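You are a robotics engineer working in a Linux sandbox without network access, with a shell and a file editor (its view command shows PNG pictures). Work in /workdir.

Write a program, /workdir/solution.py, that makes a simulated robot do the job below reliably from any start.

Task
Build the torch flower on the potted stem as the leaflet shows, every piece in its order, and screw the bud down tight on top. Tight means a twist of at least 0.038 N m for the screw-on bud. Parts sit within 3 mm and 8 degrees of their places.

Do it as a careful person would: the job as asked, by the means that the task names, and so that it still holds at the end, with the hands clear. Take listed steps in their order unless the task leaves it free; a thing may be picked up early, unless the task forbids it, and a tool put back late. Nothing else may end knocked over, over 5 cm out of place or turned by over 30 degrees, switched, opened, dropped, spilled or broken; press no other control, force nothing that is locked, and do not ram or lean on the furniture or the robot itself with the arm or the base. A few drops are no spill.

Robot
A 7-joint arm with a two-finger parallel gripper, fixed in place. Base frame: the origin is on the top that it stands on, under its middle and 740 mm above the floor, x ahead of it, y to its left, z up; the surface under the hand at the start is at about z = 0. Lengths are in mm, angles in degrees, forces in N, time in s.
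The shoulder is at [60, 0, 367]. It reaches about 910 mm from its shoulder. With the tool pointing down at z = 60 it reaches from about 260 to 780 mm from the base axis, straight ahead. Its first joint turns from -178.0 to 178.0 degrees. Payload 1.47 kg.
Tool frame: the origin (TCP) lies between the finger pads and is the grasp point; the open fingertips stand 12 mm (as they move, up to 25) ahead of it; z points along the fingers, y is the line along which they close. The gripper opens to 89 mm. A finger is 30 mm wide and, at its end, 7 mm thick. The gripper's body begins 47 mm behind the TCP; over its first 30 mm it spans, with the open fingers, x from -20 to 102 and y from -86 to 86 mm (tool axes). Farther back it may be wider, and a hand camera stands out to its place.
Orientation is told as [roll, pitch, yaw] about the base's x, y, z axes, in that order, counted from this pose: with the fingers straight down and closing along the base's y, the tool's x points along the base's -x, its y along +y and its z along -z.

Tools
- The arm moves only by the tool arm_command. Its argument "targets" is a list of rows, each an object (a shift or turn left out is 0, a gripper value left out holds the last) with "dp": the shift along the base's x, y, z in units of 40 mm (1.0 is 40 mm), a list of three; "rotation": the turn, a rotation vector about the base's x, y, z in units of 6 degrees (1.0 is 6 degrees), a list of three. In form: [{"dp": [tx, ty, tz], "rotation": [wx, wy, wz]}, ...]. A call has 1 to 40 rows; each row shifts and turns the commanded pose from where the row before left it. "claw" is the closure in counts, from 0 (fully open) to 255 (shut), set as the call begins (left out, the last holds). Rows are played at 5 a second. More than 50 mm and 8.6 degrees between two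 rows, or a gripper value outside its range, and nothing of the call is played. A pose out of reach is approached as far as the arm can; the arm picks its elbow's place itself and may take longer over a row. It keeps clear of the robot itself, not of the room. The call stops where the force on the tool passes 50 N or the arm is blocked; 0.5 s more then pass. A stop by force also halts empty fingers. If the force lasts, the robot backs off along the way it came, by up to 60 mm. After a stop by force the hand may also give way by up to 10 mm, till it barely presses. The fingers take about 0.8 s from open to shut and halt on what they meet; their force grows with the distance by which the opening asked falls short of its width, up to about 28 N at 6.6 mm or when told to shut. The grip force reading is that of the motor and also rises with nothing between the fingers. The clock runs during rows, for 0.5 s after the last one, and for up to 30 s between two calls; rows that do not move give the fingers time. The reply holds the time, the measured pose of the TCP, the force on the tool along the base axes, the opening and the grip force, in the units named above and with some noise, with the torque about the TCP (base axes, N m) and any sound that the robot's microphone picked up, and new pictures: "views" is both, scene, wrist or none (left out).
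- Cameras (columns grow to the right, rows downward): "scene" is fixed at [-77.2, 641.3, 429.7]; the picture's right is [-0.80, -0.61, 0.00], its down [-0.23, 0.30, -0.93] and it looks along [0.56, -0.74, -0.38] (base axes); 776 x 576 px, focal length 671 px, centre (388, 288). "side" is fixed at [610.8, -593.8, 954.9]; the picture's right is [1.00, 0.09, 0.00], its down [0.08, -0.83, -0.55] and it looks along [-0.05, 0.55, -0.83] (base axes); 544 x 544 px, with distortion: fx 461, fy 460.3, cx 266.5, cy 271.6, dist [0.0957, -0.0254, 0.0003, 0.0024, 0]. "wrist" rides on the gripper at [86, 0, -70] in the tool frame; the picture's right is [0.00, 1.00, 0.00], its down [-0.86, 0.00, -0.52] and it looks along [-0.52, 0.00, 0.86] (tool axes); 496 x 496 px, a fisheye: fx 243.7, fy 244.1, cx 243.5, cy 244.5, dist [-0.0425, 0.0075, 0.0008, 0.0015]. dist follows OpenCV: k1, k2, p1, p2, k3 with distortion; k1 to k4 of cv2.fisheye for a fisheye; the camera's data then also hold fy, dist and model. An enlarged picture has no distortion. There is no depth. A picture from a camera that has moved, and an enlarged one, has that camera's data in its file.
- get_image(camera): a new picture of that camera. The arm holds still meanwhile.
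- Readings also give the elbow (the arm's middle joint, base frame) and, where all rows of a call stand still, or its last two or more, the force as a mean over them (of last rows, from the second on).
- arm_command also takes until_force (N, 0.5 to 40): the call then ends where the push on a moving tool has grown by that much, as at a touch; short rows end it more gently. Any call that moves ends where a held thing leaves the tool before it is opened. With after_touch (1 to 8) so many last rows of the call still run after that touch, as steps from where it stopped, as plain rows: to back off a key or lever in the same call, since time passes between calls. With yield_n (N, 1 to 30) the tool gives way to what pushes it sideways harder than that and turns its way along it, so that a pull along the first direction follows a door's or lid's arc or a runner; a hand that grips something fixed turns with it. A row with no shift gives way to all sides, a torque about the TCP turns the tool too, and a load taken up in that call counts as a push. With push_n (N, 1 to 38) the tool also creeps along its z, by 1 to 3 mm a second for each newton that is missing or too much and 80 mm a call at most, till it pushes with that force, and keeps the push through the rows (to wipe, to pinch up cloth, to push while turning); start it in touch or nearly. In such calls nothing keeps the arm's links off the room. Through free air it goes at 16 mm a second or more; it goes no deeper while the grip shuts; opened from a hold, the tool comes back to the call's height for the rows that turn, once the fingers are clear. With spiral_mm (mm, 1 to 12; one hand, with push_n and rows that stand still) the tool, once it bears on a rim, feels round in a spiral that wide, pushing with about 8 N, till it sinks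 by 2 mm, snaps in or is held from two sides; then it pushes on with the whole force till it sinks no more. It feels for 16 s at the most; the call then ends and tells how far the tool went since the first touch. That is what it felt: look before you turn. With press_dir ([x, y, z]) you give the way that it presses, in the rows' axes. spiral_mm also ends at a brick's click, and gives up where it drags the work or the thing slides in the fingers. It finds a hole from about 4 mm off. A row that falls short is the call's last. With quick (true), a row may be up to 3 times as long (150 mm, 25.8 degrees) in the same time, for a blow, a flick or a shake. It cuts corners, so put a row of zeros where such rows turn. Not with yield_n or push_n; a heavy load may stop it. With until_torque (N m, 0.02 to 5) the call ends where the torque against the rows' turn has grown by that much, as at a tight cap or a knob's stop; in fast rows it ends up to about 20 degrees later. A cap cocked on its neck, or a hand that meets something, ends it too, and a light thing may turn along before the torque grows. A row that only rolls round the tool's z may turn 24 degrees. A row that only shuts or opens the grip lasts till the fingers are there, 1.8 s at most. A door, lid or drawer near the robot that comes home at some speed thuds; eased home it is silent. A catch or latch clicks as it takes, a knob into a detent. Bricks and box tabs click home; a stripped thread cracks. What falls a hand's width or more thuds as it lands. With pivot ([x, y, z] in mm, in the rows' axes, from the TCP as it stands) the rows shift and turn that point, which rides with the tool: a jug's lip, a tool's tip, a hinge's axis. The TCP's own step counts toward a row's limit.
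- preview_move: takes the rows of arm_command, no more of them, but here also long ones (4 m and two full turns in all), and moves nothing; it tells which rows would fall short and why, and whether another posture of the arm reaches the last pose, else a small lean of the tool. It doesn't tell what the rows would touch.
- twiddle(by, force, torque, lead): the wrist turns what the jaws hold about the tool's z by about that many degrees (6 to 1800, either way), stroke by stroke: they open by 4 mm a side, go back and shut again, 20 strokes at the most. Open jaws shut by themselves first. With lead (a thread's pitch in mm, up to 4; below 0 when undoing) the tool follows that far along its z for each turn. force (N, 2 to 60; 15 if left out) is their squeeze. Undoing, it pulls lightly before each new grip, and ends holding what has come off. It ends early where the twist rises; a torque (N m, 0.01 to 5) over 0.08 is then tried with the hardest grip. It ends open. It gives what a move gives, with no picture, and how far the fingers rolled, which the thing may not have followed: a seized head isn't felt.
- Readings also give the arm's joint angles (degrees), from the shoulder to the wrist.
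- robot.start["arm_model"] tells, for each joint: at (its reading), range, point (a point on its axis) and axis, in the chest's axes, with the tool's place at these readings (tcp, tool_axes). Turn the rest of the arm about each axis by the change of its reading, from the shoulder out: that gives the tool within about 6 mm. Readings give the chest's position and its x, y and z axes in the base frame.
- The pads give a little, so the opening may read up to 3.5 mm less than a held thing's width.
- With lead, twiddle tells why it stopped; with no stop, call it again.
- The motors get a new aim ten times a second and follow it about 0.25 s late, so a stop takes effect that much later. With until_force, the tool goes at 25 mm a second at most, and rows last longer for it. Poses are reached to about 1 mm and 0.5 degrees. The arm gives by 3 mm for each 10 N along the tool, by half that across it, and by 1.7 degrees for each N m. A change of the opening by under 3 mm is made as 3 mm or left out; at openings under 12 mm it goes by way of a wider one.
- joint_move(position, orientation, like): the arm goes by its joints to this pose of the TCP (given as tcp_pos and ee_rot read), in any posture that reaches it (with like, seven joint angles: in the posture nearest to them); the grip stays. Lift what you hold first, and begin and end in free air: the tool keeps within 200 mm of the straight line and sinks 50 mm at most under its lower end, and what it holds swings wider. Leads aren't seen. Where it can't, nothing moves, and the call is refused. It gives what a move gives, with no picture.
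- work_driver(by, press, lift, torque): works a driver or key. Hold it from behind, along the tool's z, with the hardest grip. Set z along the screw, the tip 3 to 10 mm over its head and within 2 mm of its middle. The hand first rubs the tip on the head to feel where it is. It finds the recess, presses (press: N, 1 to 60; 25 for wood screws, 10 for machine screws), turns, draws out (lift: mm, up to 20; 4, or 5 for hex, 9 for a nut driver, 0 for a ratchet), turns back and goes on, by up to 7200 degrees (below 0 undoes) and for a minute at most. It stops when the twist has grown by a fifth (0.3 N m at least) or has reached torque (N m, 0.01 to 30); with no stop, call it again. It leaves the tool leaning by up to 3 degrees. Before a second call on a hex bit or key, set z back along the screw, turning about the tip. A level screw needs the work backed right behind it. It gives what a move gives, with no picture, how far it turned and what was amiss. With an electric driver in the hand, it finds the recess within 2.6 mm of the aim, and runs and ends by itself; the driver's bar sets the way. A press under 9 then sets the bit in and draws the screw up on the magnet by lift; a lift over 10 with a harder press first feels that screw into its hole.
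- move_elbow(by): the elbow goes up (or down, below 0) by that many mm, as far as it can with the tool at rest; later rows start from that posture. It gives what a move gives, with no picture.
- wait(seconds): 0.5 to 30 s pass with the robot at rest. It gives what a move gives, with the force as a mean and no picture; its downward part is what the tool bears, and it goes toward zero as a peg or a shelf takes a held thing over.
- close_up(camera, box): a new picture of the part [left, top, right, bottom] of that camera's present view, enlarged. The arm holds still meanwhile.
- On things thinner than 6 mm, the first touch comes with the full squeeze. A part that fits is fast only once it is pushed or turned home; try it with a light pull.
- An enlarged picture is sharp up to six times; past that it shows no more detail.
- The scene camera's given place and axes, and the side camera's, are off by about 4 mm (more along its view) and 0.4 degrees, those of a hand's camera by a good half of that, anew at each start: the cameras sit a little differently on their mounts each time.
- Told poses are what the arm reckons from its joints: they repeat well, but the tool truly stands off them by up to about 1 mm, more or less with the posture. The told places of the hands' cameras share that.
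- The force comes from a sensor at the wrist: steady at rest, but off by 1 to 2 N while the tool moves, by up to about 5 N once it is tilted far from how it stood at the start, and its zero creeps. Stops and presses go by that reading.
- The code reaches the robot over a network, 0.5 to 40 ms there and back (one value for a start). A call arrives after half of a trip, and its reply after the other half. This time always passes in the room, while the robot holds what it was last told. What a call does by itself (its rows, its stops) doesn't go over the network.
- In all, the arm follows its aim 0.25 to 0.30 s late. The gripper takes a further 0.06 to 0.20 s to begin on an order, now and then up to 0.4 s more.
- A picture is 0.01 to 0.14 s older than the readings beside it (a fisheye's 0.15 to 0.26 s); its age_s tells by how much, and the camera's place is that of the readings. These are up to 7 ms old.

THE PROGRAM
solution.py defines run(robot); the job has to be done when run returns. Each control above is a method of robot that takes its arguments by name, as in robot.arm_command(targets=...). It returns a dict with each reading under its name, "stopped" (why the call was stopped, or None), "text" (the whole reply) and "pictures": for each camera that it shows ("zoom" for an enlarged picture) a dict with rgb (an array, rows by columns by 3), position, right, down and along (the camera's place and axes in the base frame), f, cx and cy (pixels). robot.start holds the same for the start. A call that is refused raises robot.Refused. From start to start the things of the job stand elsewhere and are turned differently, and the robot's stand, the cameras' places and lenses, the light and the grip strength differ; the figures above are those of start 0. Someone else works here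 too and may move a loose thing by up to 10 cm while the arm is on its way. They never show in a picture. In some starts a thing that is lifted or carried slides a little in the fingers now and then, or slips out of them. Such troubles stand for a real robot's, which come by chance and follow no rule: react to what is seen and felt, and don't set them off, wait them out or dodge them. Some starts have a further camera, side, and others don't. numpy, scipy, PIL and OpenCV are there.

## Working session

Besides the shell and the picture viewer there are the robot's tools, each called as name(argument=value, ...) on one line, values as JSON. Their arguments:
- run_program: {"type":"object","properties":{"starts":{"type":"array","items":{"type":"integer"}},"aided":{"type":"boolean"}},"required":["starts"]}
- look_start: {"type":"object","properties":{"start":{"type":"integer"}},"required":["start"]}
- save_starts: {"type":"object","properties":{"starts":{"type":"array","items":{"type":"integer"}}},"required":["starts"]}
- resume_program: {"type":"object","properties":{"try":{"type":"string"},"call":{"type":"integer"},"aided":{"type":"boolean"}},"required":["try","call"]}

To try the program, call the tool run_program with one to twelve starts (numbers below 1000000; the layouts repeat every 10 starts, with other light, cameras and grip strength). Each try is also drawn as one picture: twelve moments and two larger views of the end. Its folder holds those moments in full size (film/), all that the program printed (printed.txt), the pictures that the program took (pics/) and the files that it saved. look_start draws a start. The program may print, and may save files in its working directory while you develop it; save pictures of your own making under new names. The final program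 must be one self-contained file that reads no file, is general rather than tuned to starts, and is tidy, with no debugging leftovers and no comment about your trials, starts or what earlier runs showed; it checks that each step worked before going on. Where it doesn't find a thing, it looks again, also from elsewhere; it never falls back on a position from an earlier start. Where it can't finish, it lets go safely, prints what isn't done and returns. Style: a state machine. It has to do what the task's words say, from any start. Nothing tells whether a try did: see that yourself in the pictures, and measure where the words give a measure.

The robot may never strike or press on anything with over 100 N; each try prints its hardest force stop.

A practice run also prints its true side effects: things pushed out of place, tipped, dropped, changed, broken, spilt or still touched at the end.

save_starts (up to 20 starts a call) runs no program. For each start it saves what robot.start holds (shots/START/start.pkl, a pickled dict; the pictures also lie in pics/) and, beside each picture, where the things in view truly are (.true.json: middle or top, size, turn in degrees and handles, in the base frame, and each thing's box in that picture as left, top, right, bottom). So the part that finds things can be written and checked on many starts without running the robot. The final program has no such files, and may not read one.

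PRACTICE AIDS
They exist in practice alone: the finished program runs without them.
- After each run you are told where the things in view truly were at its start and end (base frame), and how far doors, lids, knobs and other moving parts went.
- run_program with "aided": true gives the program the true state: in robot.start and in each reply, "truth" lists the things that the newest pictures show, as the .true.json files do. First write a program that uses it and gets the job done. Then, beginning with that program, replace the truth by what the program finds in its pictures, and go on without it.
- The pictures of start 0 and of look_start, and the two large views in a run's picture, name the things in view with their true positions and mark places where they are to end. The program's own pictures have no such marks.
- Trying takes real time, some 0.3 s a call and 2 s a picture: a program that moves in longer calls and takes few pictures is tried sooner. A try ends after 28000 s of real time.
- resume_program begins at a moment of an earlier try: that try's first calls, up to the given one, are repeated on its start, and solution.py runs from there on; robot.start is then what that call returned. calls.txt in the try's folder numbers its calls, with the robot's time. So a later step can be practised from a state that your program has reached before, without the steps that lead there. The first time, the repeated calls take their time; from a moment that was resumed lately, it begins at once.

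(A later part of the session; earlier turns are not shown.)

```bash
cd /workdir && wc -l src/*.py && cat dev/mk.sh && cat dev/x_pot.py && ls runs 2>/dev/null | tail -8; ls
```

```text
   112 src/a_geometry.py
   207 src/b_shapes.py
   149 src/c_hand.py
   589 src/d_vision.py
   354 src/e_plan.py
   213 src/f_robot.py
   569 src/g_job.py
  2193 total
#!/bin/bash
cat /workdir/src/[a-z]_*.py "$@" > /workdir/solution.py

# fault injection: the believed place of the pot jumps, as if it had been moved
JUMPS = {(3, 'carry'): (50, -60), (6, 'reach'): (8, 6), (9, 'carry'): (-70, 40), (11, 'inspect'): (30, 50), (13, 'carry'): (20, -25), (13, 'screw'): (-45, 30)}
def _jump(name):
    inner = getattr(Job, name)
    def outer(self):
        j = JUMPS.pop((len(self.stack), name), None)
        if j:
            say('  JUMP', j); SEQ.append((len(self.stack), 'JUMP')); j = np.array([*j, 0.0]); self.pot = shifted(self.pot, j)
            if self.on_stem: self.on_stem = Thing(self.on_stem.kind, shifted(self.on_stem.pose, j))
            if self.plan and self.plan.to_stem: self.plan.home = shifted(self.plan.home, j)
        return inner(self)
    setattr(Job, name, outer)
for _n in ('carry', 'reach', 'inspect', 'screw'): _jump(_n)
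038_start92
038_start95
039_start92
039_start95
040_start84
040_start87
041_start84
041_start87
dev
log.txt
pics
runs
shots
solution.py
src
start0
v
```

```bash
cd /workdir && cat src/g_job.py
```

```text
# ---------------------------------------------------------------------------------------------
# The job, as a state machine.
# ---------------------------------------------------------------------------------------------

State = enum.Enum("State", "SURVEY CHOOSE SEARCH REACH PICK CARRY THREAD RELEASE INSPECT ADJUST "
                           "SET_DOWN SCREW REGRIP STROKE TIGHTEN RECOVER FINISH GIVE_UP END")

MOST_PLANS, MOST_SURVEYS, MOST_PROBES, MOST_STROKES = 12, 10, 16, 36
YAW_TOLERANCES = (3.2, 4, 5, 6, 7)  # what passes after no, one, two ... adjustments
HEIGHT_TOLERANCE = 2.5
BUD_ENTRY, BUD_GRIP, BUD_OPENING, BUD_PRESS = 5.0, 276.0, 36.0, 1.3
FREE_RUN, WRIST_TRAVEL = 6 * 360 - 35.0, 115.0  # the turn before the bud begins to bear; the stroke
BEARING_TWIST, TIGHT_TWIST, MOST_TWIST = 0.025, 0.065, 0.09


def station(bearing, radius, lean, height=316.0):
    """A pose from which the hand camera looks down on the table."""
    swung = pose(BASE) @ turn(UP, np.clip(bearing, -108, 108))
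    return swung @ pose((radius, 0, height)) @ tool_axes(180, lean)


class Feeler:
    """Where the stem's tip may be, from where it was thought to be, while a bore feels for it.

    The tip is chamfered, so a near miss stops lower than a wide one.  Below it is a shoulder.
    """

    CHAMFER, SLOPE, PASSES = 1.2, 1.2, 0.4

    def __init__(self, least_known, play):
        steps = np.arange(-4.5, 4.6, 0.25)
        self.play, self.places = play, lattice(steps, steps, [0])
        self.heights = np.arange(-2.5, 2.6, 0.25)[:, None]
        spread = norm(self.places) ** 2 - 0.6 * (self.places @ least_known) ** 2
        self.belief = (1 + spread / 0.5) ** -2.5 * (1 + self.heights ** 2) ** -2

    def likeliest(self):
        near = np.exp(-(norm(self.places[:, None] - self.places) / 0.7) ** 2)
        return self.places[(near @ self.belief.sum(0)).argmax()]

    def stopped(self, offset, entered):
        """Takes note of a try that met the stem's tip, or entered and caught on the shoulder."""
        off = norm(self.places[:, :2] - offset[:2])
        missed = above(off, self.play + 0.4, 1.0)
        depth = self.SLOPE * np.maximum(self.play + self.CHAMFER - off, 0)
        noise = 0.45 + 0.4 * depth
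        on_tip = missed * np.exp(-((offset[2] + depth - self.heights) / noise) ** 2) * 0.45 / noise
        self.belief *= 0.01 + ((1 - missed) * above(off, self.PASSES, 0.6) if entered else on_tip)


def upright(where):
    """A nearly upright pose without its tilt."""
    return placed(turn(UP, heading(where)), where[:3, 3])


class Job:
    def __init__(self, robot):
        self.hand = Hand(robot)
        self.fixed = np.zeros((2 * Ground.COUNT,) * 2, np.float32)
        self.pot, self.loose, self.stack, self.facing = None, [], [], 0.0
        self.plan = self.chosen = self.held = self.on_stem = self.last_seen = self.fault = None
        self.tried, self.plans_made, self.surveys, self.adjustments = [], 0, 0, 0
        self.strokes, self.turned, self.unloaded, self.tight = 0, 0.0, 0.0, False

    def run(self, state=State.SURVEY):
        while state is not State.END:
            try:
                state = getattr(self, state.name.lower())()
            except Slipped:
                state = self.after_slip()
            except (Blocked, ValueError, self.hand.robot.Refused):
                state = {State.GIVE_UP: State.FINISH, State.FINISH: State.END}.get(state, State.RECOVER)

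    # What is known -------------------------------------------------------------------------

    @property
    def kind(self):
        return LEAFLET[len(self.stack)][0]

    @property
    def level(self):
        return SOIL + sum(kind.rise for kind, _ in LEAFLET[:len(self.stack)])

    def plant(self, stem=True):
        if self.pot is None:
            return []
        own = [Thing(POT, self.pot)]
        if stem:
            own += [Thing(STEM, self.pot)] + [self.on_stem] * bool(self.on_stem)
        return own + [Thing(thing.kind, self.pot @ thing.pose) for thing in self.stack]

    def room(self, without=None, stem=True, snug=False):
        return Room(self.fixed, self.plant(stem) + [t for t in self.loose if t is not without], snug)

    def seats(self):
        """Every pose on the stem that is right for the piece in turn; the bow sets the facing."""
        kind, yaw = LEAFLET[len(self.stack)]
        level = STEM_TOP - BUD_ENTRY if kind is BUD else self.level
        return raised(self.pot, level) @ turn(UP, self.facing + yaw) @ spins(MOSS if kind is BOW else kind)

    def nearest_seat(self, where):
        seats = self.seats()
        if len(seats) > 9:
            return placed(upright(where), seats[0, :3, 3])
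        return seats[angle_between(seats, where).argmin()]

    def go(self, target, like=None):
        if like is None:
            like = self.hand.arm.postures(target[None])[0][0]
        if self.hand.held_width:
            self.hand.travel(target, like, self.room(), carry(self.held, self.kind.points[::9]))
        else:
            self.hand.travel(target, like, self.room())

    def next_piece(self, placed_thing):
        self.stack.append(Thing(placed_thing.kind, inverse(self.pot) @ placed_thing.pose))
        self.on_stem, self.last_seen, self.tried, self.plans_made, self.adjustments = None, None, [], 0, 0
        return State.CHOOSE

    # Finding things ------------------------------------------------------------------------

    def scan(self, stations, around=None):
        """Wide pictures from the stations, and enlarged ones of what looks like parts."""
        wide, tiles = [], []
        self.hand.open(0)
        for target in stations:
            try:
                self.go(target)
            except Blocked:
                continue
            wide.append(self.hand.look())
            if self.pot is None:
                self.hand.lens.learn_cast(wide)
            known = self.plant() * bool(self.stack) + self.loose
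            tiles += [self.hand.look_at(*tile) for tile in worth_enlarging(wide[-1], known, around)]
        return wide, tiles

    def missing(self):
        kinds = [kind for kind, _ in LEAFLET[len(self.stack):]]
        for thing in self.loose:
            kinds.remove(thing.kind)
        return sorted(kinds, key=lambda kind: -kind.extent)

    def take_stock(self, views, around=None):
        for kind in self.missing():
            found = find_part(kind, views, self.plant() + self.loose, around,
                              0.6 if self.surveys < 3 else 0.5)
            if found:
                self.loose.append(found)

    def survey(self):
        """Looks over the whole table for the pot, the parts and what is in the way."""
        self.surveys += 1
        if self.surveys > MOST_SURVEYS:
            return self.fail("the pot or a part was not found")
        side = 1 if self.surveys % 2 else -1
        outer = [station(side * b, 412, 28) for b in np.arange(105, -106, -35) - 9 * (self.surveys // 2 % 2)]
        inner = [station(side * b, 360, -8) for b in np.arange(-88, 89, 35) + 7 * (self.surveys % 3 - 1)]
        wide, tiles = self.scan(outer + inner)
        ground = Ground(wide)
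        if not wide or not self.find_pot(ground, tiles + wide):
            return State.SURVEY
        if not self.hand.lens.calibrated and not self.calibrate(tiles):
            return State.SURVEY
        self.take_stock(tiles)
        self.fixed = Room.fixtures(ground.furniture(), ground.boards(tiles), self.plant() + self.loose)
        if self.kind in self.missing():
            self.on_stem = Thing(self.kind, self.seats()[0])
            return State.INSPECT
        return State.CHOOSE

    def find_pot(self, ground, views):
        """Tells whether the pot shows anywhere; under the flower, only a little of it does."""
        best = max((Fit(POT, guess, closest(views, guess[:3, 3] + 30 * UP)[:8], 6, upright_fit(10),
                        [Thing(piece.kind, guess @ piece.pose) for piece in self.stack])
                    for guess in ground.pots(self.stack)), key=match_of)
        if best.match > 0.3:
            self.pot = pose((*best.pose[:2, 3], 0))
        return best.match > 0.3

    def calibrate(self, tiles):
        """Looks at the stem and the pot from three sides, to learn where the camera sits."""
        hand, (soil, tip) = self.hand, self.pot[:3, 3] + np.outer((SOIL, STEM_TOP), UP)
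        pots, stems = closest(tiles, soil)[:8], []
        hand.open(WIDEST)
        for side in (60, 180, 300):
            self.go(placed(tool_axes(azimuth(tip) + side, 0), tip + 45 * UP))
            stems.append(hand.look_at(tip - 6 * UP, 14))
            pots.append(hand.look_at(soil, 55))
        self.pot = calibrate(hand.lens, self.pot, [(POT, v) for v in pots] + [(STEM, v) for v in stems])
        tops = [Fit(stem_above(210), self.pot, [view], 1.5, upright_fit(0.3)) for view in stems]
        hand.lens.calibrated = min(top.match for top in tops) > 0.4
        if not hand.lens.calibrated:
            hand.lens.seat = np.eye(4)
        return hand.lens.calibrated

    def search(self):
        """Looks from nearby for a part that is not where it was, and then everywhere."""
        around, self.last_seen = self.last_seen, None
        if around is None:
            return State.SURVEY
        radius = norm((around - BASE)[:2])
        reach = np.clip(radius, 340, 520)
        lean = np.clip(24 + (radius - reach) / 12, 8, 40)
        stations = [station(azimuth(around) + side, reach, lean, 290) for side in (-16, 0, 16)]
        self.take_stock(self.scan(stations, around)[1], around)
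        return State.CHOOSE

    def lose(self, thing):
        self.loose, self.last_seen = [t for t in self.loose if t is not thing], thing.middle
        return State.SEARCH

    # Taking a part -------------------------------------------------------------------------

    def plans(self, things):
        """Lists of plans for any of some parts, from the most to the least wanted sort."""
        arm, tried = self.hand.arm, self.tried
        for snug in (False, True):
            rooms = [(thing, self.room(thing, True, snug), self.room(thing, False, snug)) for thing in things]
            yield [Planner(arm, self.seats(), *both, tried, False).best(thing) for thing, *both in rooms]
            place = roomy_place(rooms[0][1], self.kind, self.pot[:3, 3])
            yield [plan_aside(arm, room, thing, place, tried, True) for thing, room, _ in rooms]
        yield [plan_aside(arm, room, thing, place, tried, False) for thing, room, _ in rooms]

    def choose(self):
        """Plans the grasp of the piece that is next on the leaflet."""
        self.plans_made += 1
        if self.plans_made > MOST_PLANS:
            return self.fail("it was not found, or could not be put on the stem")
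        things = [thing for thing in self.loose if thing.kind is self.kind]
        if not things:
            return State.SEARCH
        plans = next(filter(any, self.plans(things)), None)
        if plans is None:
            return self.lose(things[0])
        self.plan, self.chosen = min(zip(plans, things), key=lambda p: p[0].cost if p[0] else math.inf)
        return State.REACH

    def reach(self):
        """Goes near the part and makes sure that it still lies as planned."""
        plan = self.plan
        self.tried.append(plan.pick)
        self.hand.open(plan.jaws.opening)
        self.go(backed_off(plan.pick), plan.over_pick)
        self.tried.pop()
        view = self.hand.look_at(plan.thing.middle, self.kind.extent + 12)
        others = [thing for thing in self.loose if thing is not self.chosen]
        fit = Fit(self.kind, plan.thing.pose, [view], 4, (2, 2, 3, 2, 2, 0.5), others)
        shift, angle = misfit(self.kind, plan.thing.pose, fit.pose)
        if fit.match < 0.4 or shift > 3.5 or angle > 8:
            return self.lose(self.chosen)
        plan.pick = shifted(plan.pick, fit.middle - plan.thing.middle)
        plan.thing = fit
        return State.PICK

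    def take(self, plan):
        """Feels its way onto the part and grips it; leaves it be if that does not go as planned."""
        hand = self.hand
        hand.move(backed_off(plan.pick))
        hand.feel([(plan.pick @ pose((0, 0, -9)), 5), (raised(plan.pick, -0.6), 1.5)])
        if distance(hand.tool, plan.pick) < 4.5 and hand.grip(plan.jaws.width, self.kind.soft):
            self.held = inverse(hand.tool) @ plan.thing.pose
            self.held[1, 3] -= carry(self.held, self.kind.middle[None])[0, 1]
            return True
        self.tried.append(plan.pick)
        hand.let_go(plan.jaws.opening)
        return False

    def pick(self):
        hand, plan = self.hand, self.plan
        if not self.take(plan):
            return self.lose(self.chosen)
        self.loose.remove(self.chosen)
        self.tried.append(plan.pick)
        lifted = raised(hand.tool, 14)
        out = way_out(np.concatenate([plan.thing.points, carry(lifted, plan.jaws.skin)]))
        if hand.feel([(lifted, 4), (shifted(lifted, out), 5)], 12):
            return State.SET_DOWN
        if plan.to_stem:
            return State.CARRY
        plan.thing = Thing(self.kind, plan.home @ self.held)
        plan.pick, plan.over_pick = plan.home, plan.over_home
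        return State.SET_DOWN

    def set_down(self):
        """Lays the part back where it came from, or where the arm stands if it cannot get there."""
        hand, plan = self.hand, self.plan
        if distance(hand.tool, plan.pick) > 30 or angle_between(hand.tool, plan.pick) > 10:
            with contextlib.suppress(Blocked):
                self.go(raised(backed_off(plan.pick), 25), plan.over_pick)
                hand.feel([(raised(plan.pick, 25), 5)])
        part = Thing(self.kind, hand.aim @ self.held)
        hand.feel([(raised(hand.aim, plan.thing.points[:, 2].min() - part.points[:, 2].min()), 2)])
        part = Thing(self.kind, hand.tool @ self.held)
        hand.let_go(plan.jaws.opening)
        return self.lose(part)

    # Putting it on the stem ----------------------------------------------------------------

    def see_held(self):
        """Measures how the part lies between the fingers; tells whether it was made out."""
        kind = self.kind.squeezed(self.held[1, :3], self.hand.opening)
        view = self.hand.look_at(Thing(kind, self.hand.tool @ self.held).middle, kind.extent + 14)
        about = pose((0, 0, tip_reach(self.hand.opening) - 4))
        best = Fit(kind, view.tool @ self.held, [view], 3, (2, 4, 6, 0.8, 1, 0.8), frame=view.tool)
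        enough = best.match + 0.15
        for swung, slid in itertools.product((0, 14, -14, 30, -30), (0, 6, 12)):
            if best.match > 0.85:
                break
            guess = pose((0, 0, slid)) @ about @ turn(EY, swung) @ inverse(about) @ self.held
            fit = Fit(kind, view.tool @ guess, [view], 4, (2, 6, 6, 2.5, 1, 2.5), frame=view.tool)
            best = fit if fit.match > max(enough, best.match) else best
        self.held = inverse(view.tool) @ best.pose
        return best.match > 0.4

    def still_held(self):
        """Looks at the held part again, and takes note of it only if it has plainly moved."""
        before, seen = self.held, self.see_held()
        if distance(before, self.held) < 1 and angle_between(before, self.held) < 2.5:
            self.held = before
        return seen

    def home(self):
        """The tool's pose that has the held part on its seat."""
        return self.nearest_seat(self.plan.home @ self.held) @ inverse(self.held)

    def lookout(self, tool, side):
        """A pose over the stem, just so far off that neither hand nor part hides the stem's top."""
        arm, load, eye = self.hand.arm, carry(self.held, self.kind.points[::3]), CAMERA[:3, 3]
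        shaft = self.pot[:3, 3] + lattice([-4, 4], [-4, 4], STEM_TOP - np.arange(0, 26, 5))
        least = 90 if self.kind is SLEEVE else 30
        offsets = lattice(side * np.arange(least, 110, 6), np.arange(-120, 121, 15))
        offsets = offsets[norm(offsets).argsort()] @ [tool[:3, 1], np.cross(tool[:3, 1], UP)]
        for leaning in between(tool, placed(tool_axes(back_of(tool), 25), tool[:3, 3]), (0, 0.35, 0.7, 1)):
            poses = shifted(self.over_stem(leaning), offsets)
            joints, reached = arm.solve(poses, self.plan.over_home)
            for there in poses[reached & (arm.strain(joints) < 3)]:
                seen = carry(inverse(there), shaft)
                if not (behind_hand(seen, self.hand.opening).any()
                        or (unit(seen - eye) @ unit(load - eye).T).max() > 0.9995):
                    return there
        return self.over_stem(tool)

    def over_stem(self, tool):
        return aloft(tool, np.concatenate([self.plan.jaws.skin, carry(self.held, self.kind.points)]))

    def carry(self):
        """Brings the part over the stem, and measures both as they stand."""
        hand = self.hand
        tip = self.pot[:3, 3] + (STEM_TOP - 10) * UP
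        self.go(self.lookout(self.plan.home, 1), self.plan.over_home)
        views = [hand.look_at(tip, 20)]
        if not self.see_held() or angle_between(self.home(), self.plan.home) > 40:
            return State.SET_DOWN
        hand.move(self.lookout(self.home(), -1), rest=1)
        views.append(hand.look_at(tip, 20))
        stem = find_stem(stem_above(max(self.level + 2, 210)), self.pot, views)
        if stem is None:
            return self.lose_stem()
        self.pot = pose((*stem.pose[:2, 3], 0))
        return State.THREAD

    def lose_stem(self):
        self.set_down()
        return State.SURVEY

    def thread(self):
        """Feels for the stem with the bore, then slides the part down as far as the hand can go."""
        hand, is_bud = self.hand, self.kind is BUD
        hand.move(self.over_stem(self.home()), rest=1)
        feeler = Feeler(np.cross(hand.tool[:3, 1], UP), 0.25 if is_bud else 0.6)
        tip, seat_level = self.pot[:3, 3] + STEM_TOP * UP, self.seats()[0, 2, 3]
        clear, entered = STEM_TOP + 5, False
        for _ in range(MOST_PROBES):
            slack = ((hand.aim - hand.tool) @ self.held)[:3, 3] * (1, 1, 0)
            line = shifted(self.home(), feeler.likeliest() + slack)
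            lowest = max(0, STEM_TOP - self.level - stem_room(self.held, hand.opening),
                         0.5 - self.room(stem=False).hand_gap(line[None], self.plan.jaws.skin)[0])
            if is_bud and lowest > 0:
                return State.SET_DOWN
            depth = BUD_ENTRY + 2 if is_bud else np.clip(STEM_TOP - seat_level - lowest, 6, 17)
            hand.move(raised(line, clear - seat_level), rest=not entered)
            caught = hand.feel([(raised(line, STEM_TOP - depth - seat_level), 1.6)], 3.5)
            base = (hand.tool @ self.held)[:3, 3]
            entered = base[2] < STEM_TOP - 3.4
            if not caught or (entered and is_bud):
                break
            feeler.stopped(base - tip, entered)
            clear = base[2] + 2.5 if entered else STEM_TOP + 5
            hand.move(raised(hand.aim, clear - base[2]), rest=not entered)
            if not entered and not self.still_held():
                return State.SET_DOWN
        if not entered:
            return self.lose_stem()
        self.on_stem = Thing(self.kind, self.home() @ self.held)
        if not caught and not is_bud:
            end = raised(line, min(lowest, hand.aim[2, 3] - line[2, 3]))
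            hand.feel([(raised(end, min(5, hand.aim[2, 3] - end[2, 3])), 5), (end, 1.2)], 5)
        return State.RELEASE

    def release(self):
        self.last_seen = self.hand.tool[:3, 3]
        self.on_stem = Thing(self.kind, self.nearest_seat(self.hand.tool @ self.held))
        self.hand.let_go(self.plan.jaws.opening)
        return State.INSPECT

    def see_on_stem(self):
        """The piece in turn as it sits on the stem, or None if it is not there."""
        kind, seat, hand = self.kind, self.on_stem.pose, self.hand
        hand.level = CARRY_LEVEL + 35 * (kind is BUD)
        hand.rise(self.room())
        hand.open(WIDEST)
        views = []
        over = station(azimuth(seat[:3, 3]), norm((seat[:3, 3] - BASE)[:2]) - 25, 15, 290)
        over = raised(over, hand.level - CARRY_LEVEL)
        self.go(shifted(over, 55 * over[:3, 1]))
        views.append(hand.look_at(self.on_stem.middle, kind.extent + 14))
        hand.move(shifted(over, -55 * over[:3, 1]), rest=1)
        views.append(hand.look_at(self.on_stem.middle, kind.extent + 14))
        period = 360 / kind.folds if kind.folds else 1
        yaws = sorted(np.arange(-period / 2, period / 2, 12) + period / 2 % 12, key=abs) if kind.folds else [0]
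        best = None
        for rise, yaw in itertools.product((0, 7), yaws):
            fit = Fit(kind, raised(seat, rise) @ turn(UP, yaw), views, 4, (3, 3, 12, 0.8, 0.8, 3))
            best = max(best or fit, fit, key=match_of)
            if best.match > 0.8:
                break
        return best if best.match > 0.5 else None

    def inspect(self):
        """Checks that the piece is on the stem, down on the one before and rightly turned."""
        found = self.on_stem = self.see_on_stem()
        if found is None:
            self.hand.level = CARRY_LEVEL
            return State.SEARCH
        seat = self.nearest_seat(found.pose)
        if self.kind is BUD:
            return State.FINISH if self.tight and found.pose[2, 3] < self.level + 3 else State.SCREW
        if (abs(wrap(heading(found.pose) - heading(seat))) > YAW_TOLERANCES[self.adjustments]
                or found.pose[2, 3] - seat[2, 3] > HEIGHT_TOLERANCE):
            if self.adjustments + 1 == len(YAW_TOLERANCES):
                return self.fail("it does not sit right on the stem")
            return State.ADJUST
        if self.kind is BOW:
            self.facing = heading(seat)
        return self.next_piece(Thing(self.kind, placed(upright(found.pose), seat[:3, 3])))

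    def adjust(self):
        """Takes the piece again where it sits, and turns it or presses it to its place."""
        hand, seat = self.hand, self.nearest_seat(self.on_stem.pose)
        self.adjustments += 1
        rise = self.on_stem.pose[2, 3] - seat[2, 3]
        thing = Thing(self.kind, placed(upright(self.on_stem.pose),
                                        seat[:3, 3] + rise * (rise > HEIGHT_TOLERANCE) * UP))
        room = self.room(stem=False)
        plan = Planner(hand.arm, seat[None], room, room, self.tried, True).best(thing)
        if plan is None:
            self.adjustments = len(YAW_TOLERANCES) - 1
            return State.INSPECT
        self.plan = plan
        hand.open(plan.jaws.opening)
        self.go(backed_off(plan.pick), plan.over_pick)
        if not self.take(plan):
            return State.INSPECT
        hand.pause()
        self.see_held()
        error = wrap(heading(seat) - heading(hand.tool @ self.held))
        axis = pose((hand.tool @ self.held)[:3, 3])
        turned = axis @ turn(UP, np.linspace(0, error, 2 + int(abs(error) / 3))) @ inverse(axis) @ hand.aim
        hand.feel([(tool, 3) for tool in turned]
                  + [(raised(turned[-1], seat[2, 3] - thing.pose[2, 3]), 2)], 6)
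        self.see_held()
        return State.RELEASE

    # The bud, and the end ------------------------------------------------------------------

    def screw(self):
        """Brings the open hand down over the bud, with the wrist wound back."""
        hand, axis = self.hand, self.pot[:3, 3]
        grip = placed(tool_axes(azimuth(axis) + WRIST_TRAVEL - 180, 0), axis + BUD_GRIP * UP)
        self.tight, self.strokes = False, self.strokes + 1
        if self.strokes > MOST_STROKES:
            return self.fail("it did not come tight")
        hand.open(BUD_OPENING)
        self.go(raised(grip, 45))
        return State.INSPECT if hand.feel([(grip, 5)], 3) else State.REGRIP

    def regrip(self):
        """Takes the bud anew, centred on it by sight so that the pot stays flat on the table."""
        hand = self.hand
        self.strokes += 1
        hand.open(BUD_OPENING)
        views = [hand.look_at(self.on_stem.middle, 42)]
        if hand.wrist > WRIST_TRAVEL - 35:
            hand.roll(-WRIST_TRAVEL - hand.wrist, 20)
            views.append(hand.look_at(self.on_stem.middle, 42))
        bud = Fit(BUD, upright(self.on_stem.pose), views, 4, upright_fit(3, 0.5))
        if bud.match < 0.5 or self.strokes > MOST_STROKES:
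            return State.INSPECT
        self.on_stem, self.pot, hand.aim = bud, placed(self.pot, (*bud.pose[:2, 3], 0)), hand.tool
        hand.move(placed(tool_axes(hand.back, 0), self.pot[:3, 3] + BUD_GRIP * UP), rest=1)
        self.unloaded = hand.steady_twist()
        if not hand.grip(2 * BUD.grips[0][0]):
            hand.open(BUD_OPENING)
            return State.INSPECT
        hand.move(raised(hand.aim, -BUD_PRESS))
        return State.STROKE if self.turned < FREE_RUN - 10 else State.TIGHTEN

    def stroke(self):
        """Runs the bud down the thread, as far as the wrist goes or till it begins to bear."""
        hand, start = self.hand, self.hand.back
        free = hand.roll(min(WRIST_TRAVEL - hand.wrist, FREE_RUN - self.turned), 7, 0.04)
        self.turned += (start - hand.back + 10) % 360 - 10
        return State.REGRIP if free else State.TIGHTEN

    def tighten(self):
        """Presses the pot harder on the table and turns on by small steps, measuring the twist."""
        hand, start, twists = self.hand, self.hand.back, [0.0, 0.0]
        hand.move(raised(hand.aim, -BUD_PRESS * np.clip(1 + (self.turned - FREE_RUN) / 30, 1, 2.5)))
        for _ in range(7):
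            hand.roll(2 if max(twists) > BEARING_TWIST else 4, 1)
            twists.append(hand.twist - self.unloaded)
            if np.mean(twists[-3:]) > TIGHT_TWIST or (twists[-1] > MOST_TWIST
                                                      and twists[-2] > BEARING_TWIST):
                self.tight = True
                hand.let_go(BUD_OPENING)
                return State.INSPECT
        self.turned += wrap(start - hand.back)
        return State.REGRIP

    def after_slip(self):
        """A part that left the fingers over the stem may be on it; else it has to be found."""
        self.last_seen = (self.hand.tool @ self.held)[:3, 3]
        return State.RELEASE if norm(self.last_seen[:2] - self.pot[:2, 3]) < 15 else State.SEARCH

    def recover(self):
        """After a move that did not get through: lets go of what is held, and goes on from there."""
        self.plans_made += 1
        if self.plans_made > MOST_PLANS:
            return self.fail("the arm could not get there")
        self.hand.retreat()
        if self.hand.held_width:
            return State.RELEASE if self.on_stem else State.SET_DOWN
        if self.on_stem:
            return State.INSPECT
        return State.SURVEY if self.pot is None else State.CHOOSE

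    def fail(self, fault):
        self.fault = fault
        return State.GIVE_UP

    def give_up(self):
        names = ", ".join(kind.name for kind, _ in LEAFLET[len(self.stack):])
        print(f"Not done: {names}. Stopped at the {self.kind.name}: {self.fault}.")
        if self.hand.held_width:
            self.set_down()
        return State.FINISH

    def finish(self):
        """Takes the open hand up and away."""
        self.hand.rise(self.room())
        self.hand.open(WIDEST)
        return State.END


def run(robot):
    Job(robot).run()
```

```bash
cd /workdir && cat dev/yaws.py | head -30; python dev/lg.py 041_start84 | grep -v "     off" | cut -c1-170 | tail -120
```

```text
import pickle,glob,sys,numpy as np
d=pickle.load(open(sorted(glob.glob(f'/workdir/runs/{sys.argv[1]}*'))[-1]+'/log.pkl','rb'))
last=None
for i,v in enumerate(d['views']):
    T=[u for u in v['truth'] or [] if 'board' not in u['name'] and np.hypot(*(np.array(u['centre'][:2])-d['pot'][:2,3]))<10]
    if not T: continue
    T.sort(key=lambda u:u['centre'][2]*('pot' not in u['name']))
    s=' '.join(f"{u['name'][:4]}{u['centre'][2]:.0f}:{u['yaw']:.0f}" for u in T if 'sleeve' not in u['name'] and 'moss' not in u['name'])
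    if s!=last and (len(sys.argv)<3 or v['state'] in sys.argv[2:]): print(i,v['state'][:4],s)
    last=s
  fit#421 medium petal cup 0.27 moved [-1.1,-3.5,1.8] 10.4deg err[29.3,46.1,8.8] tilt 9.1/0 yawerr 9.3 |SEARCH
  found medium petal cup NONE 2.2s
CHOOSE 11 medium petal cup |SEARCH |SURVEY
  fit#454 pot 0.96 moved [1.5,2.6,-0.0] 0.0deg err[0.5,-1.4]
  found medium petal cup 0.67 [584.2,256.6,37.8] err[191.2,-90.4,-174.2] tilt 129.7/0  2.1s
  lens [0.3,-1.8,3.6] [0.02,-0.02] pot [393.5,346.6]
CHOOSE 11 medium petal cup
  plan cost 17.2 lean 90 wtilt 45 contact 5.9 drop 0 brush 0.0 width 45.4 pick [573.8,250.3,56.7] |REACH
  fit#481 medium petal cup 0.09 moved [0.1,-0.7,0.0] 0.2deg err[191.3,-91.1,-174.2] tilt 129.8/0 |SEARCH
  found medium petal cup NONE 0.1s
CHOOSE 11 medium petal cup |SEARCH |SURVEY
  fit#482 pot 0.94 moved [1.5,-1.4,-0.0] 0.0deg err[0.5,-1.4]
  found medium petal cup 0.74 [597.2,250.1,26.8] err[204.2,-96.9,-185.2] tilt 141.0/0  2.6s
  lens [0.3,-1.8,3.6] [0.02,-0.02] pot [393.5,346.6]
CHOOSE 11 medium petal cup
  ASIDE 17.298875967437777 47.2042874322824 [589.7,256.0,45.9] [350.4,107.3,56.0] |REACH
  fit#517 medium petal cup 0.06 moved [-0.1,-0.2,0.0] 0.1deg err[204.1,-97.2,-185.2] tilt 141.0/0 |SEARCH
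  found medium petal cup NONE 0.0s
CHOOSE 11 medium petal cup
  ASIDE 17.298875967437777 47.2042874322824 [589.7,256.0,45.9] [350.4,107.3,56.0] |SEARCH |SURVEY
  fit#518 pot 0.92 moved [1.3,-1.4,-0.0] 0.0deg err[0.3,-1.4]
  found medium petal cup 0.52 [571.0,272.5,31.6] err[178.0,-74.5,-180.4] tilt 151.3/0  1.0s
  lens [0.3,-1.8,3.6] [0.02,-0.02] pot [393.3,346.6]
CHOOSE 11 medium petal cup
  plan cost 25.7 lean 105 wtilt 49 contact 2.7 drop 0 brush 0.0 width 45.4 pick [564.5,265.4,52.2] |REACH
  fit#533 medium petal cup 0.08 moved [-0.1,0.2,0.0] 0.2deg err[177.9,-74.3,-180.4] tilt 151.4/0 |SEARCH
  found medium petal cup NONE 0.1s
CHOOSE 11 medium petal cup |SEARCH |SURVEY
  fit#534 pot 0.91 moved [1.3,2.5,-0.0] 0.0deg err[0.3,-1.5]
  found medium petal cup 0.52 [318.5,519.4,30.1] err[-74.5,172.4,-181.9] tilt 143.7/0  2.2s
  lens [0.3,-1.8,3.6] [0.02,-0.02] pot [393.3,346.5]
CHOOSE 11 medium petal cup
  ASIDE 9.498025375645586 49.58244132156255 [315.6,506.4,32.0] [351.1,122.7,56.0] |REACH
  fit#558 medium petal cup 0.05 moved [0.1,-0.1,-0.0] 0.0deg err[-74.4,172.3,-181.9] tilt 143.7/0 |SEARCH
  found medium petal cup NONE 0.0s
CHOOSE 11 medium petal cup
  ASIDE 9.498025375645586 49.58244132156255 [315.6,506.4,32.0] [351.1,122.7,56.0] |SEARCH |SURVEY
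  fit#559 pot 0.93 moved [1.2,2.8,-0.0] 0.0deg err[0.2,-1.2]
  found medium petal cup NONE 1.5s
  lens [0.3,-1.8,3.6] [0.02,-0.02] pot [393.2,346.8] |INSPECT
  fit#581 medium petal cup 0.94 moved [-0.2,-0.2,-0.6] 2.8deg err[-0.0,-0.4,-0.6] tilt 0.7/0 yawerr 1.6
CHOOSE 12 narrow petal cup
  plan cost 4.3 lean 38 wtilt 7 contact 8.9 drop 0 brush 0.0 width 40 pick [667.6,155.2,41.7] |REACH
  fit#582 narrow petal cup 0.97 moved [-0.1,0.5,0.1] 4.2deg err[1.1,-0.0,0.6] tilt 41.9/43 |PICK |CARRY
  fit#583 narrow petal cup 0.94 moved [-0.4,1.1,-0.6] 3.1deg err[0.2,-1.2,-1.3] tilt 2.1/2 yawerr 3.4
  fit#584 stem 0.84 moved [0.2,-0.2,-0.3] 0.0deg err[0.4,-1.5] |THREAD
   c1197 1360s arm_c {14,uf3.5} [402.4,347.7,278.1] F [-0.2,-0.6,0.6] T -0.07 w 37.1 ! row 6: force
  fit#585 narrow petal cup 0.86 moved [-0.2,-0.9,1.1] 5.1deg err[0.4,-1.3,-1.4] tilt 4.6/5 yawerr 2.7
  fit#586 narrow petal cup 0.87 moved [-0.0,0.3,-0.7] 2.5deg err[0.3,-1.2,-0.6] tilt 1.4/0 yawerr 1.2
CHOOSE 13 screw-on bud
  plan cost 7.6 lean 62 wtilt 24 contact 6.4 drop 0 brush 0.0 width 26.4 pick [248.5,293.1,36.2] |REACH
  fit#587 screw-on bud 0.86 moved [1.5,3.4,0.1] 6.6deg err[0.3,-0.5,1.0] tilt 82.2/86 |SEARCH
  found screw-on bud 0.95 [253.3,286.7,11.8] err[-0.7,-0.3,-0.2] tilt 84.0/86  0.3s
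CHOOSE 13 screw-on bud
  plan cost 14.7 lean -28 wtilt 56 contact 12.5 drop 0 brush 0.0 width 26.4 pick [244.5,291.9,31.5] |REACH
  fit#590 screw-on bud 0.99 moved [-0.7,0.2,0.2] 0.5deg err[-1.5,-0.1,-0.1] tilt 83.9/86 |PICK
  JUMP (20,-25) |CARRY
  fit#591 screw-on bud 0.99 moved [-0.2,-0.4,0.0] 2.8deg err[0.3,0.1,0.3] tilt 2.1/1
  fit#599 stem 0.30 moved [-2.3,-2.4,-0.0] 0.0deg err[9.1,-19.9] |SET_DOWN |SURVEY
  fit#642 pot 0.96 moved [1.4,2.6,-0.0] 0.0deg err[0.4,-1.4]
  found screw-on bud 0.90 [252.8,286.3,12.4] err[-0.2,-0.7,0.4] tilt 83.2/85  1.3s
  lens [0.3,-1.8,3.6] [0.02,-0.02] pot [393.4,346.6]
CHOOSE 13 screw-on bud
  plan cost 22.5 lean -28 wtilt 56 contact 7.3 drop 0 brush 0.0 width 26.4 pick [243.1,297.5,34.1] |REACH
  fit#655 screw-on bud 0.97 moved [-0.2,0.5,-0.2] 0.5deg err[-0.3,-0.2,0.2] tilt 83.5/85 |PICK |CARRY
  fit#656 screw-on bud 0.97 moved [0.0,0.0,-0.2] 4.6deg err[-0.2,-0.5,0.4] tilt 3.5/6
  fit#657 stem 0.85 moved [-0.5,0.0,0.0] 0.0deg err[-0.1,-1.4] |THREAD
   c1354 1533s arm_c {8,uf3.5} [406.3,362.7,275.3] F [0.7,-0.4,0.6] T -0.03 w 23.7 ! row 8: force
  fit#658 screw-on bud 0.94 moved [0.3,0.2,-0.6] 0.9deg err[-0.8,-1.1,-0.2] tilt 0.4/0
  JUMP (-45,30) |SCREW |REGRIP
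  fit#659 screw-on bud 0.47 moved [-2.6,-3.3,-0.0] 0.0deg err[-48.5,25.4,-0.3] tilt 0.0/0
  turned 0 zero 0.000 z 231.4 pot [394.0,348.0] 89.0 rel 353.0 |INSPECT
  fit#661 screw-on bud 0.26 moved [1.9,1.2,-3.2] 5.0deg err[-43.9,30.0,3.6] tilt 4.9/0 |SEARCH
  found screw-on bud NONE 1.1s
CHOOSE 13 screw-on bud |SEARCH |SURVEY
  fit#683 pot 0.93 moved [1.0,-0.6,-0.0] 0.0deg err[0.0,-1.6]
  found screw-on bud NONE 0.9s
  lens [0.3,-1.8,3.6] [0.02,-0.02] pot [393.0,347.4] |INSPECT
  fit#691 screw-on bud 0.92 moved [-0.0,0.0,-0.1] 1.5deg err[0.0,-1.5,0.3] tilt 0.6/0 |SCREW |REGRIP
  fit#692 screw-on bud 0.96 moved [0.2,0.4,-0.3] 0.0deg err[0.1,-1.4,0.0] tilt 0.0/0
  turned 0 zero 0.013 z 231.6 pot [393.0,349.0] 87.0 rel 349.0 |STROKE
  turned 230 zero 0.013 z 231.6 |REGRIP
  fit#693 screw-on bud 0.93 moved [-0.1,0.7,0.1] 0.0deg err[-0.0,-0.7,1.1] tilt 0.0/0
  turned 230 zero 0.013 z 231.7 pot [393.0,349.0] 86.0 rel 121.0 |STROKE
  turned 458 zero 0.013 z 231.7 |REGRIP
  fit#694 screw-on bud 0.91 moved [-0.2,-0.1,-0.9] 0.0deg err[-0.3,-0.7,0.3] tilt 0.0/0
  turned 458 zero 0.010 z 230.9 pot [393.0,349.0] 86.0 rel 252.0 |STROKE
  turned 687 zero 0.010 z 230.9 |REGRIP
  fit#695 screw-on bud 0.95 moved [-0.3,0.3,-1.2] 0.0deg err[-0.5,-0.4,0.1] tilt 0.0/0
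  turned 687 zero 0.010 z 229.7 pot [393.0,349.0] 86.0 rel 23.0 |STROKE
  turned 915 zero 0.010 z 229.7 |REGRIP
  fit#696 screw-on bud 0.94 moved [0.5,-0.4,-0.3] 0.0deg err[0.0,-0.8,0.8] tilt 0.0/0
  turned 915 zero 0.010 z 229.4 pot [393.0,349.0] 86.0 rel 156.0 |STROKE
  turned 1144 zero 0.010 z 229.4 |REGRIP
  fit#697 screw-on bud 0.94 moved [-0.2,1.0,-0.7] 0.0deg err[-0.2,0.1,0.1] tilt 0.0/0
  turned 1144 zero 0.010 z 228.7 pot [393.0,349.0] 86.0 rel 287.0 |STROKE
  turned 1372 zero 0.010 z 228.7 |REGRIP
  fit#698 screw-on bud 0.95 moved [0.4,-0.8,-0.5] 0.0deg err[0.2,-0.7,0.7] tilt 0.0/0
  turned 1372 zero 0.010 z 228.3 pot [393.0,349.0] 86.0 rel 57.0 |STROKE
  turned 1602 zero 0.010 z 228.3 |REGRIP
  fit#699 screw-on bud 0.95 moved [-0.1,0.7,-0.8] 0.0deg err[0.0,-1.0,0.9] tilt 0.0/0
  turned 1602 zero 0.003 z 227.5 pot [393.0,350.0] 86.0 rel 188.0 |STROKE
  turned 1830 zero 0.003 z 227.5 |REGRIP
  fit#700 screw-on bud 0.93 moved [-0.4,0.3,-0.4] 0.0deg err[-0.4,-0.7,0.5] tilt 0.0/0
  turned 1830 zero 0.000 z 227.1 pot [393.0,350.0] 86.0 rel 319.0 |STROKE
  turned 2060 zero 0.000 z 227.1 |REGRIP
  fit#701 screw-on bud 0.92 moved [0.4,0.5,-1.1] 0.0deg err[0.0,-0.2,0.5] tilt 0.0/0
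  turned 2060 zero 0.010 z 226.1 pot [393.0,350.0] 86.0 rel 90.0 |STROKE
  turned 2125 zero 0.010 z 226.1 |REGRIP
  fit#702 screw-on bud 0.87 moved [0.3,-0.9,-0.1] 0.0deg err[0.3,-1.2,0.4] tilt 0.0/0
  turned 2125 zero 0.007 z 226.0 pot [393.0,350.0] 86.0 rel 25.0 |TIGHTEN
  turned 2149 zero 0.007 z 226.0 |REGRIP
  fit#703 screw-on bud 0.95 moved [-0.3,0.4,-0.2] 0.0deg err[0.0,-0.8,0.2] tilt 0.0/0
  turned 2149 zero 0.005 z 225.8 pot [394.0,350.0] 85.0 rel 2.0 |TIGHTEN
  turned 2167 zero 0.005 z 225.8 |REGRIP
  fit#704 screw-on bud 0.92 moved [1.1,1.9,-0.1] 0.0deg err[-0.9,-0.9,0.0] tilt 0.0/0
  turned 2167 zero 0.010 z 225.6 pot [395.0,352.0] 78.0 rel 353.0 |TIGHTEN
  turned 2167 zero 0.010 z 225.6 |INSPECT
  fit#705 screw-on bud 0.96 moved [1.6,0.5,-0.8] 1.0deg err[-0.4,-1.4,-0.7] tilt 0.2/0 |FINISH |RSS
STACK [(ribbon bow,0.0),(leaf pair,2.0),(leaf pair,0.2),(calyx,-0.2),(large whorl,0.3),(medium whorl,-0.3),(small whorl,-0.2),(wide petal cup,-1.3),(medium petal cup,-2.8
```

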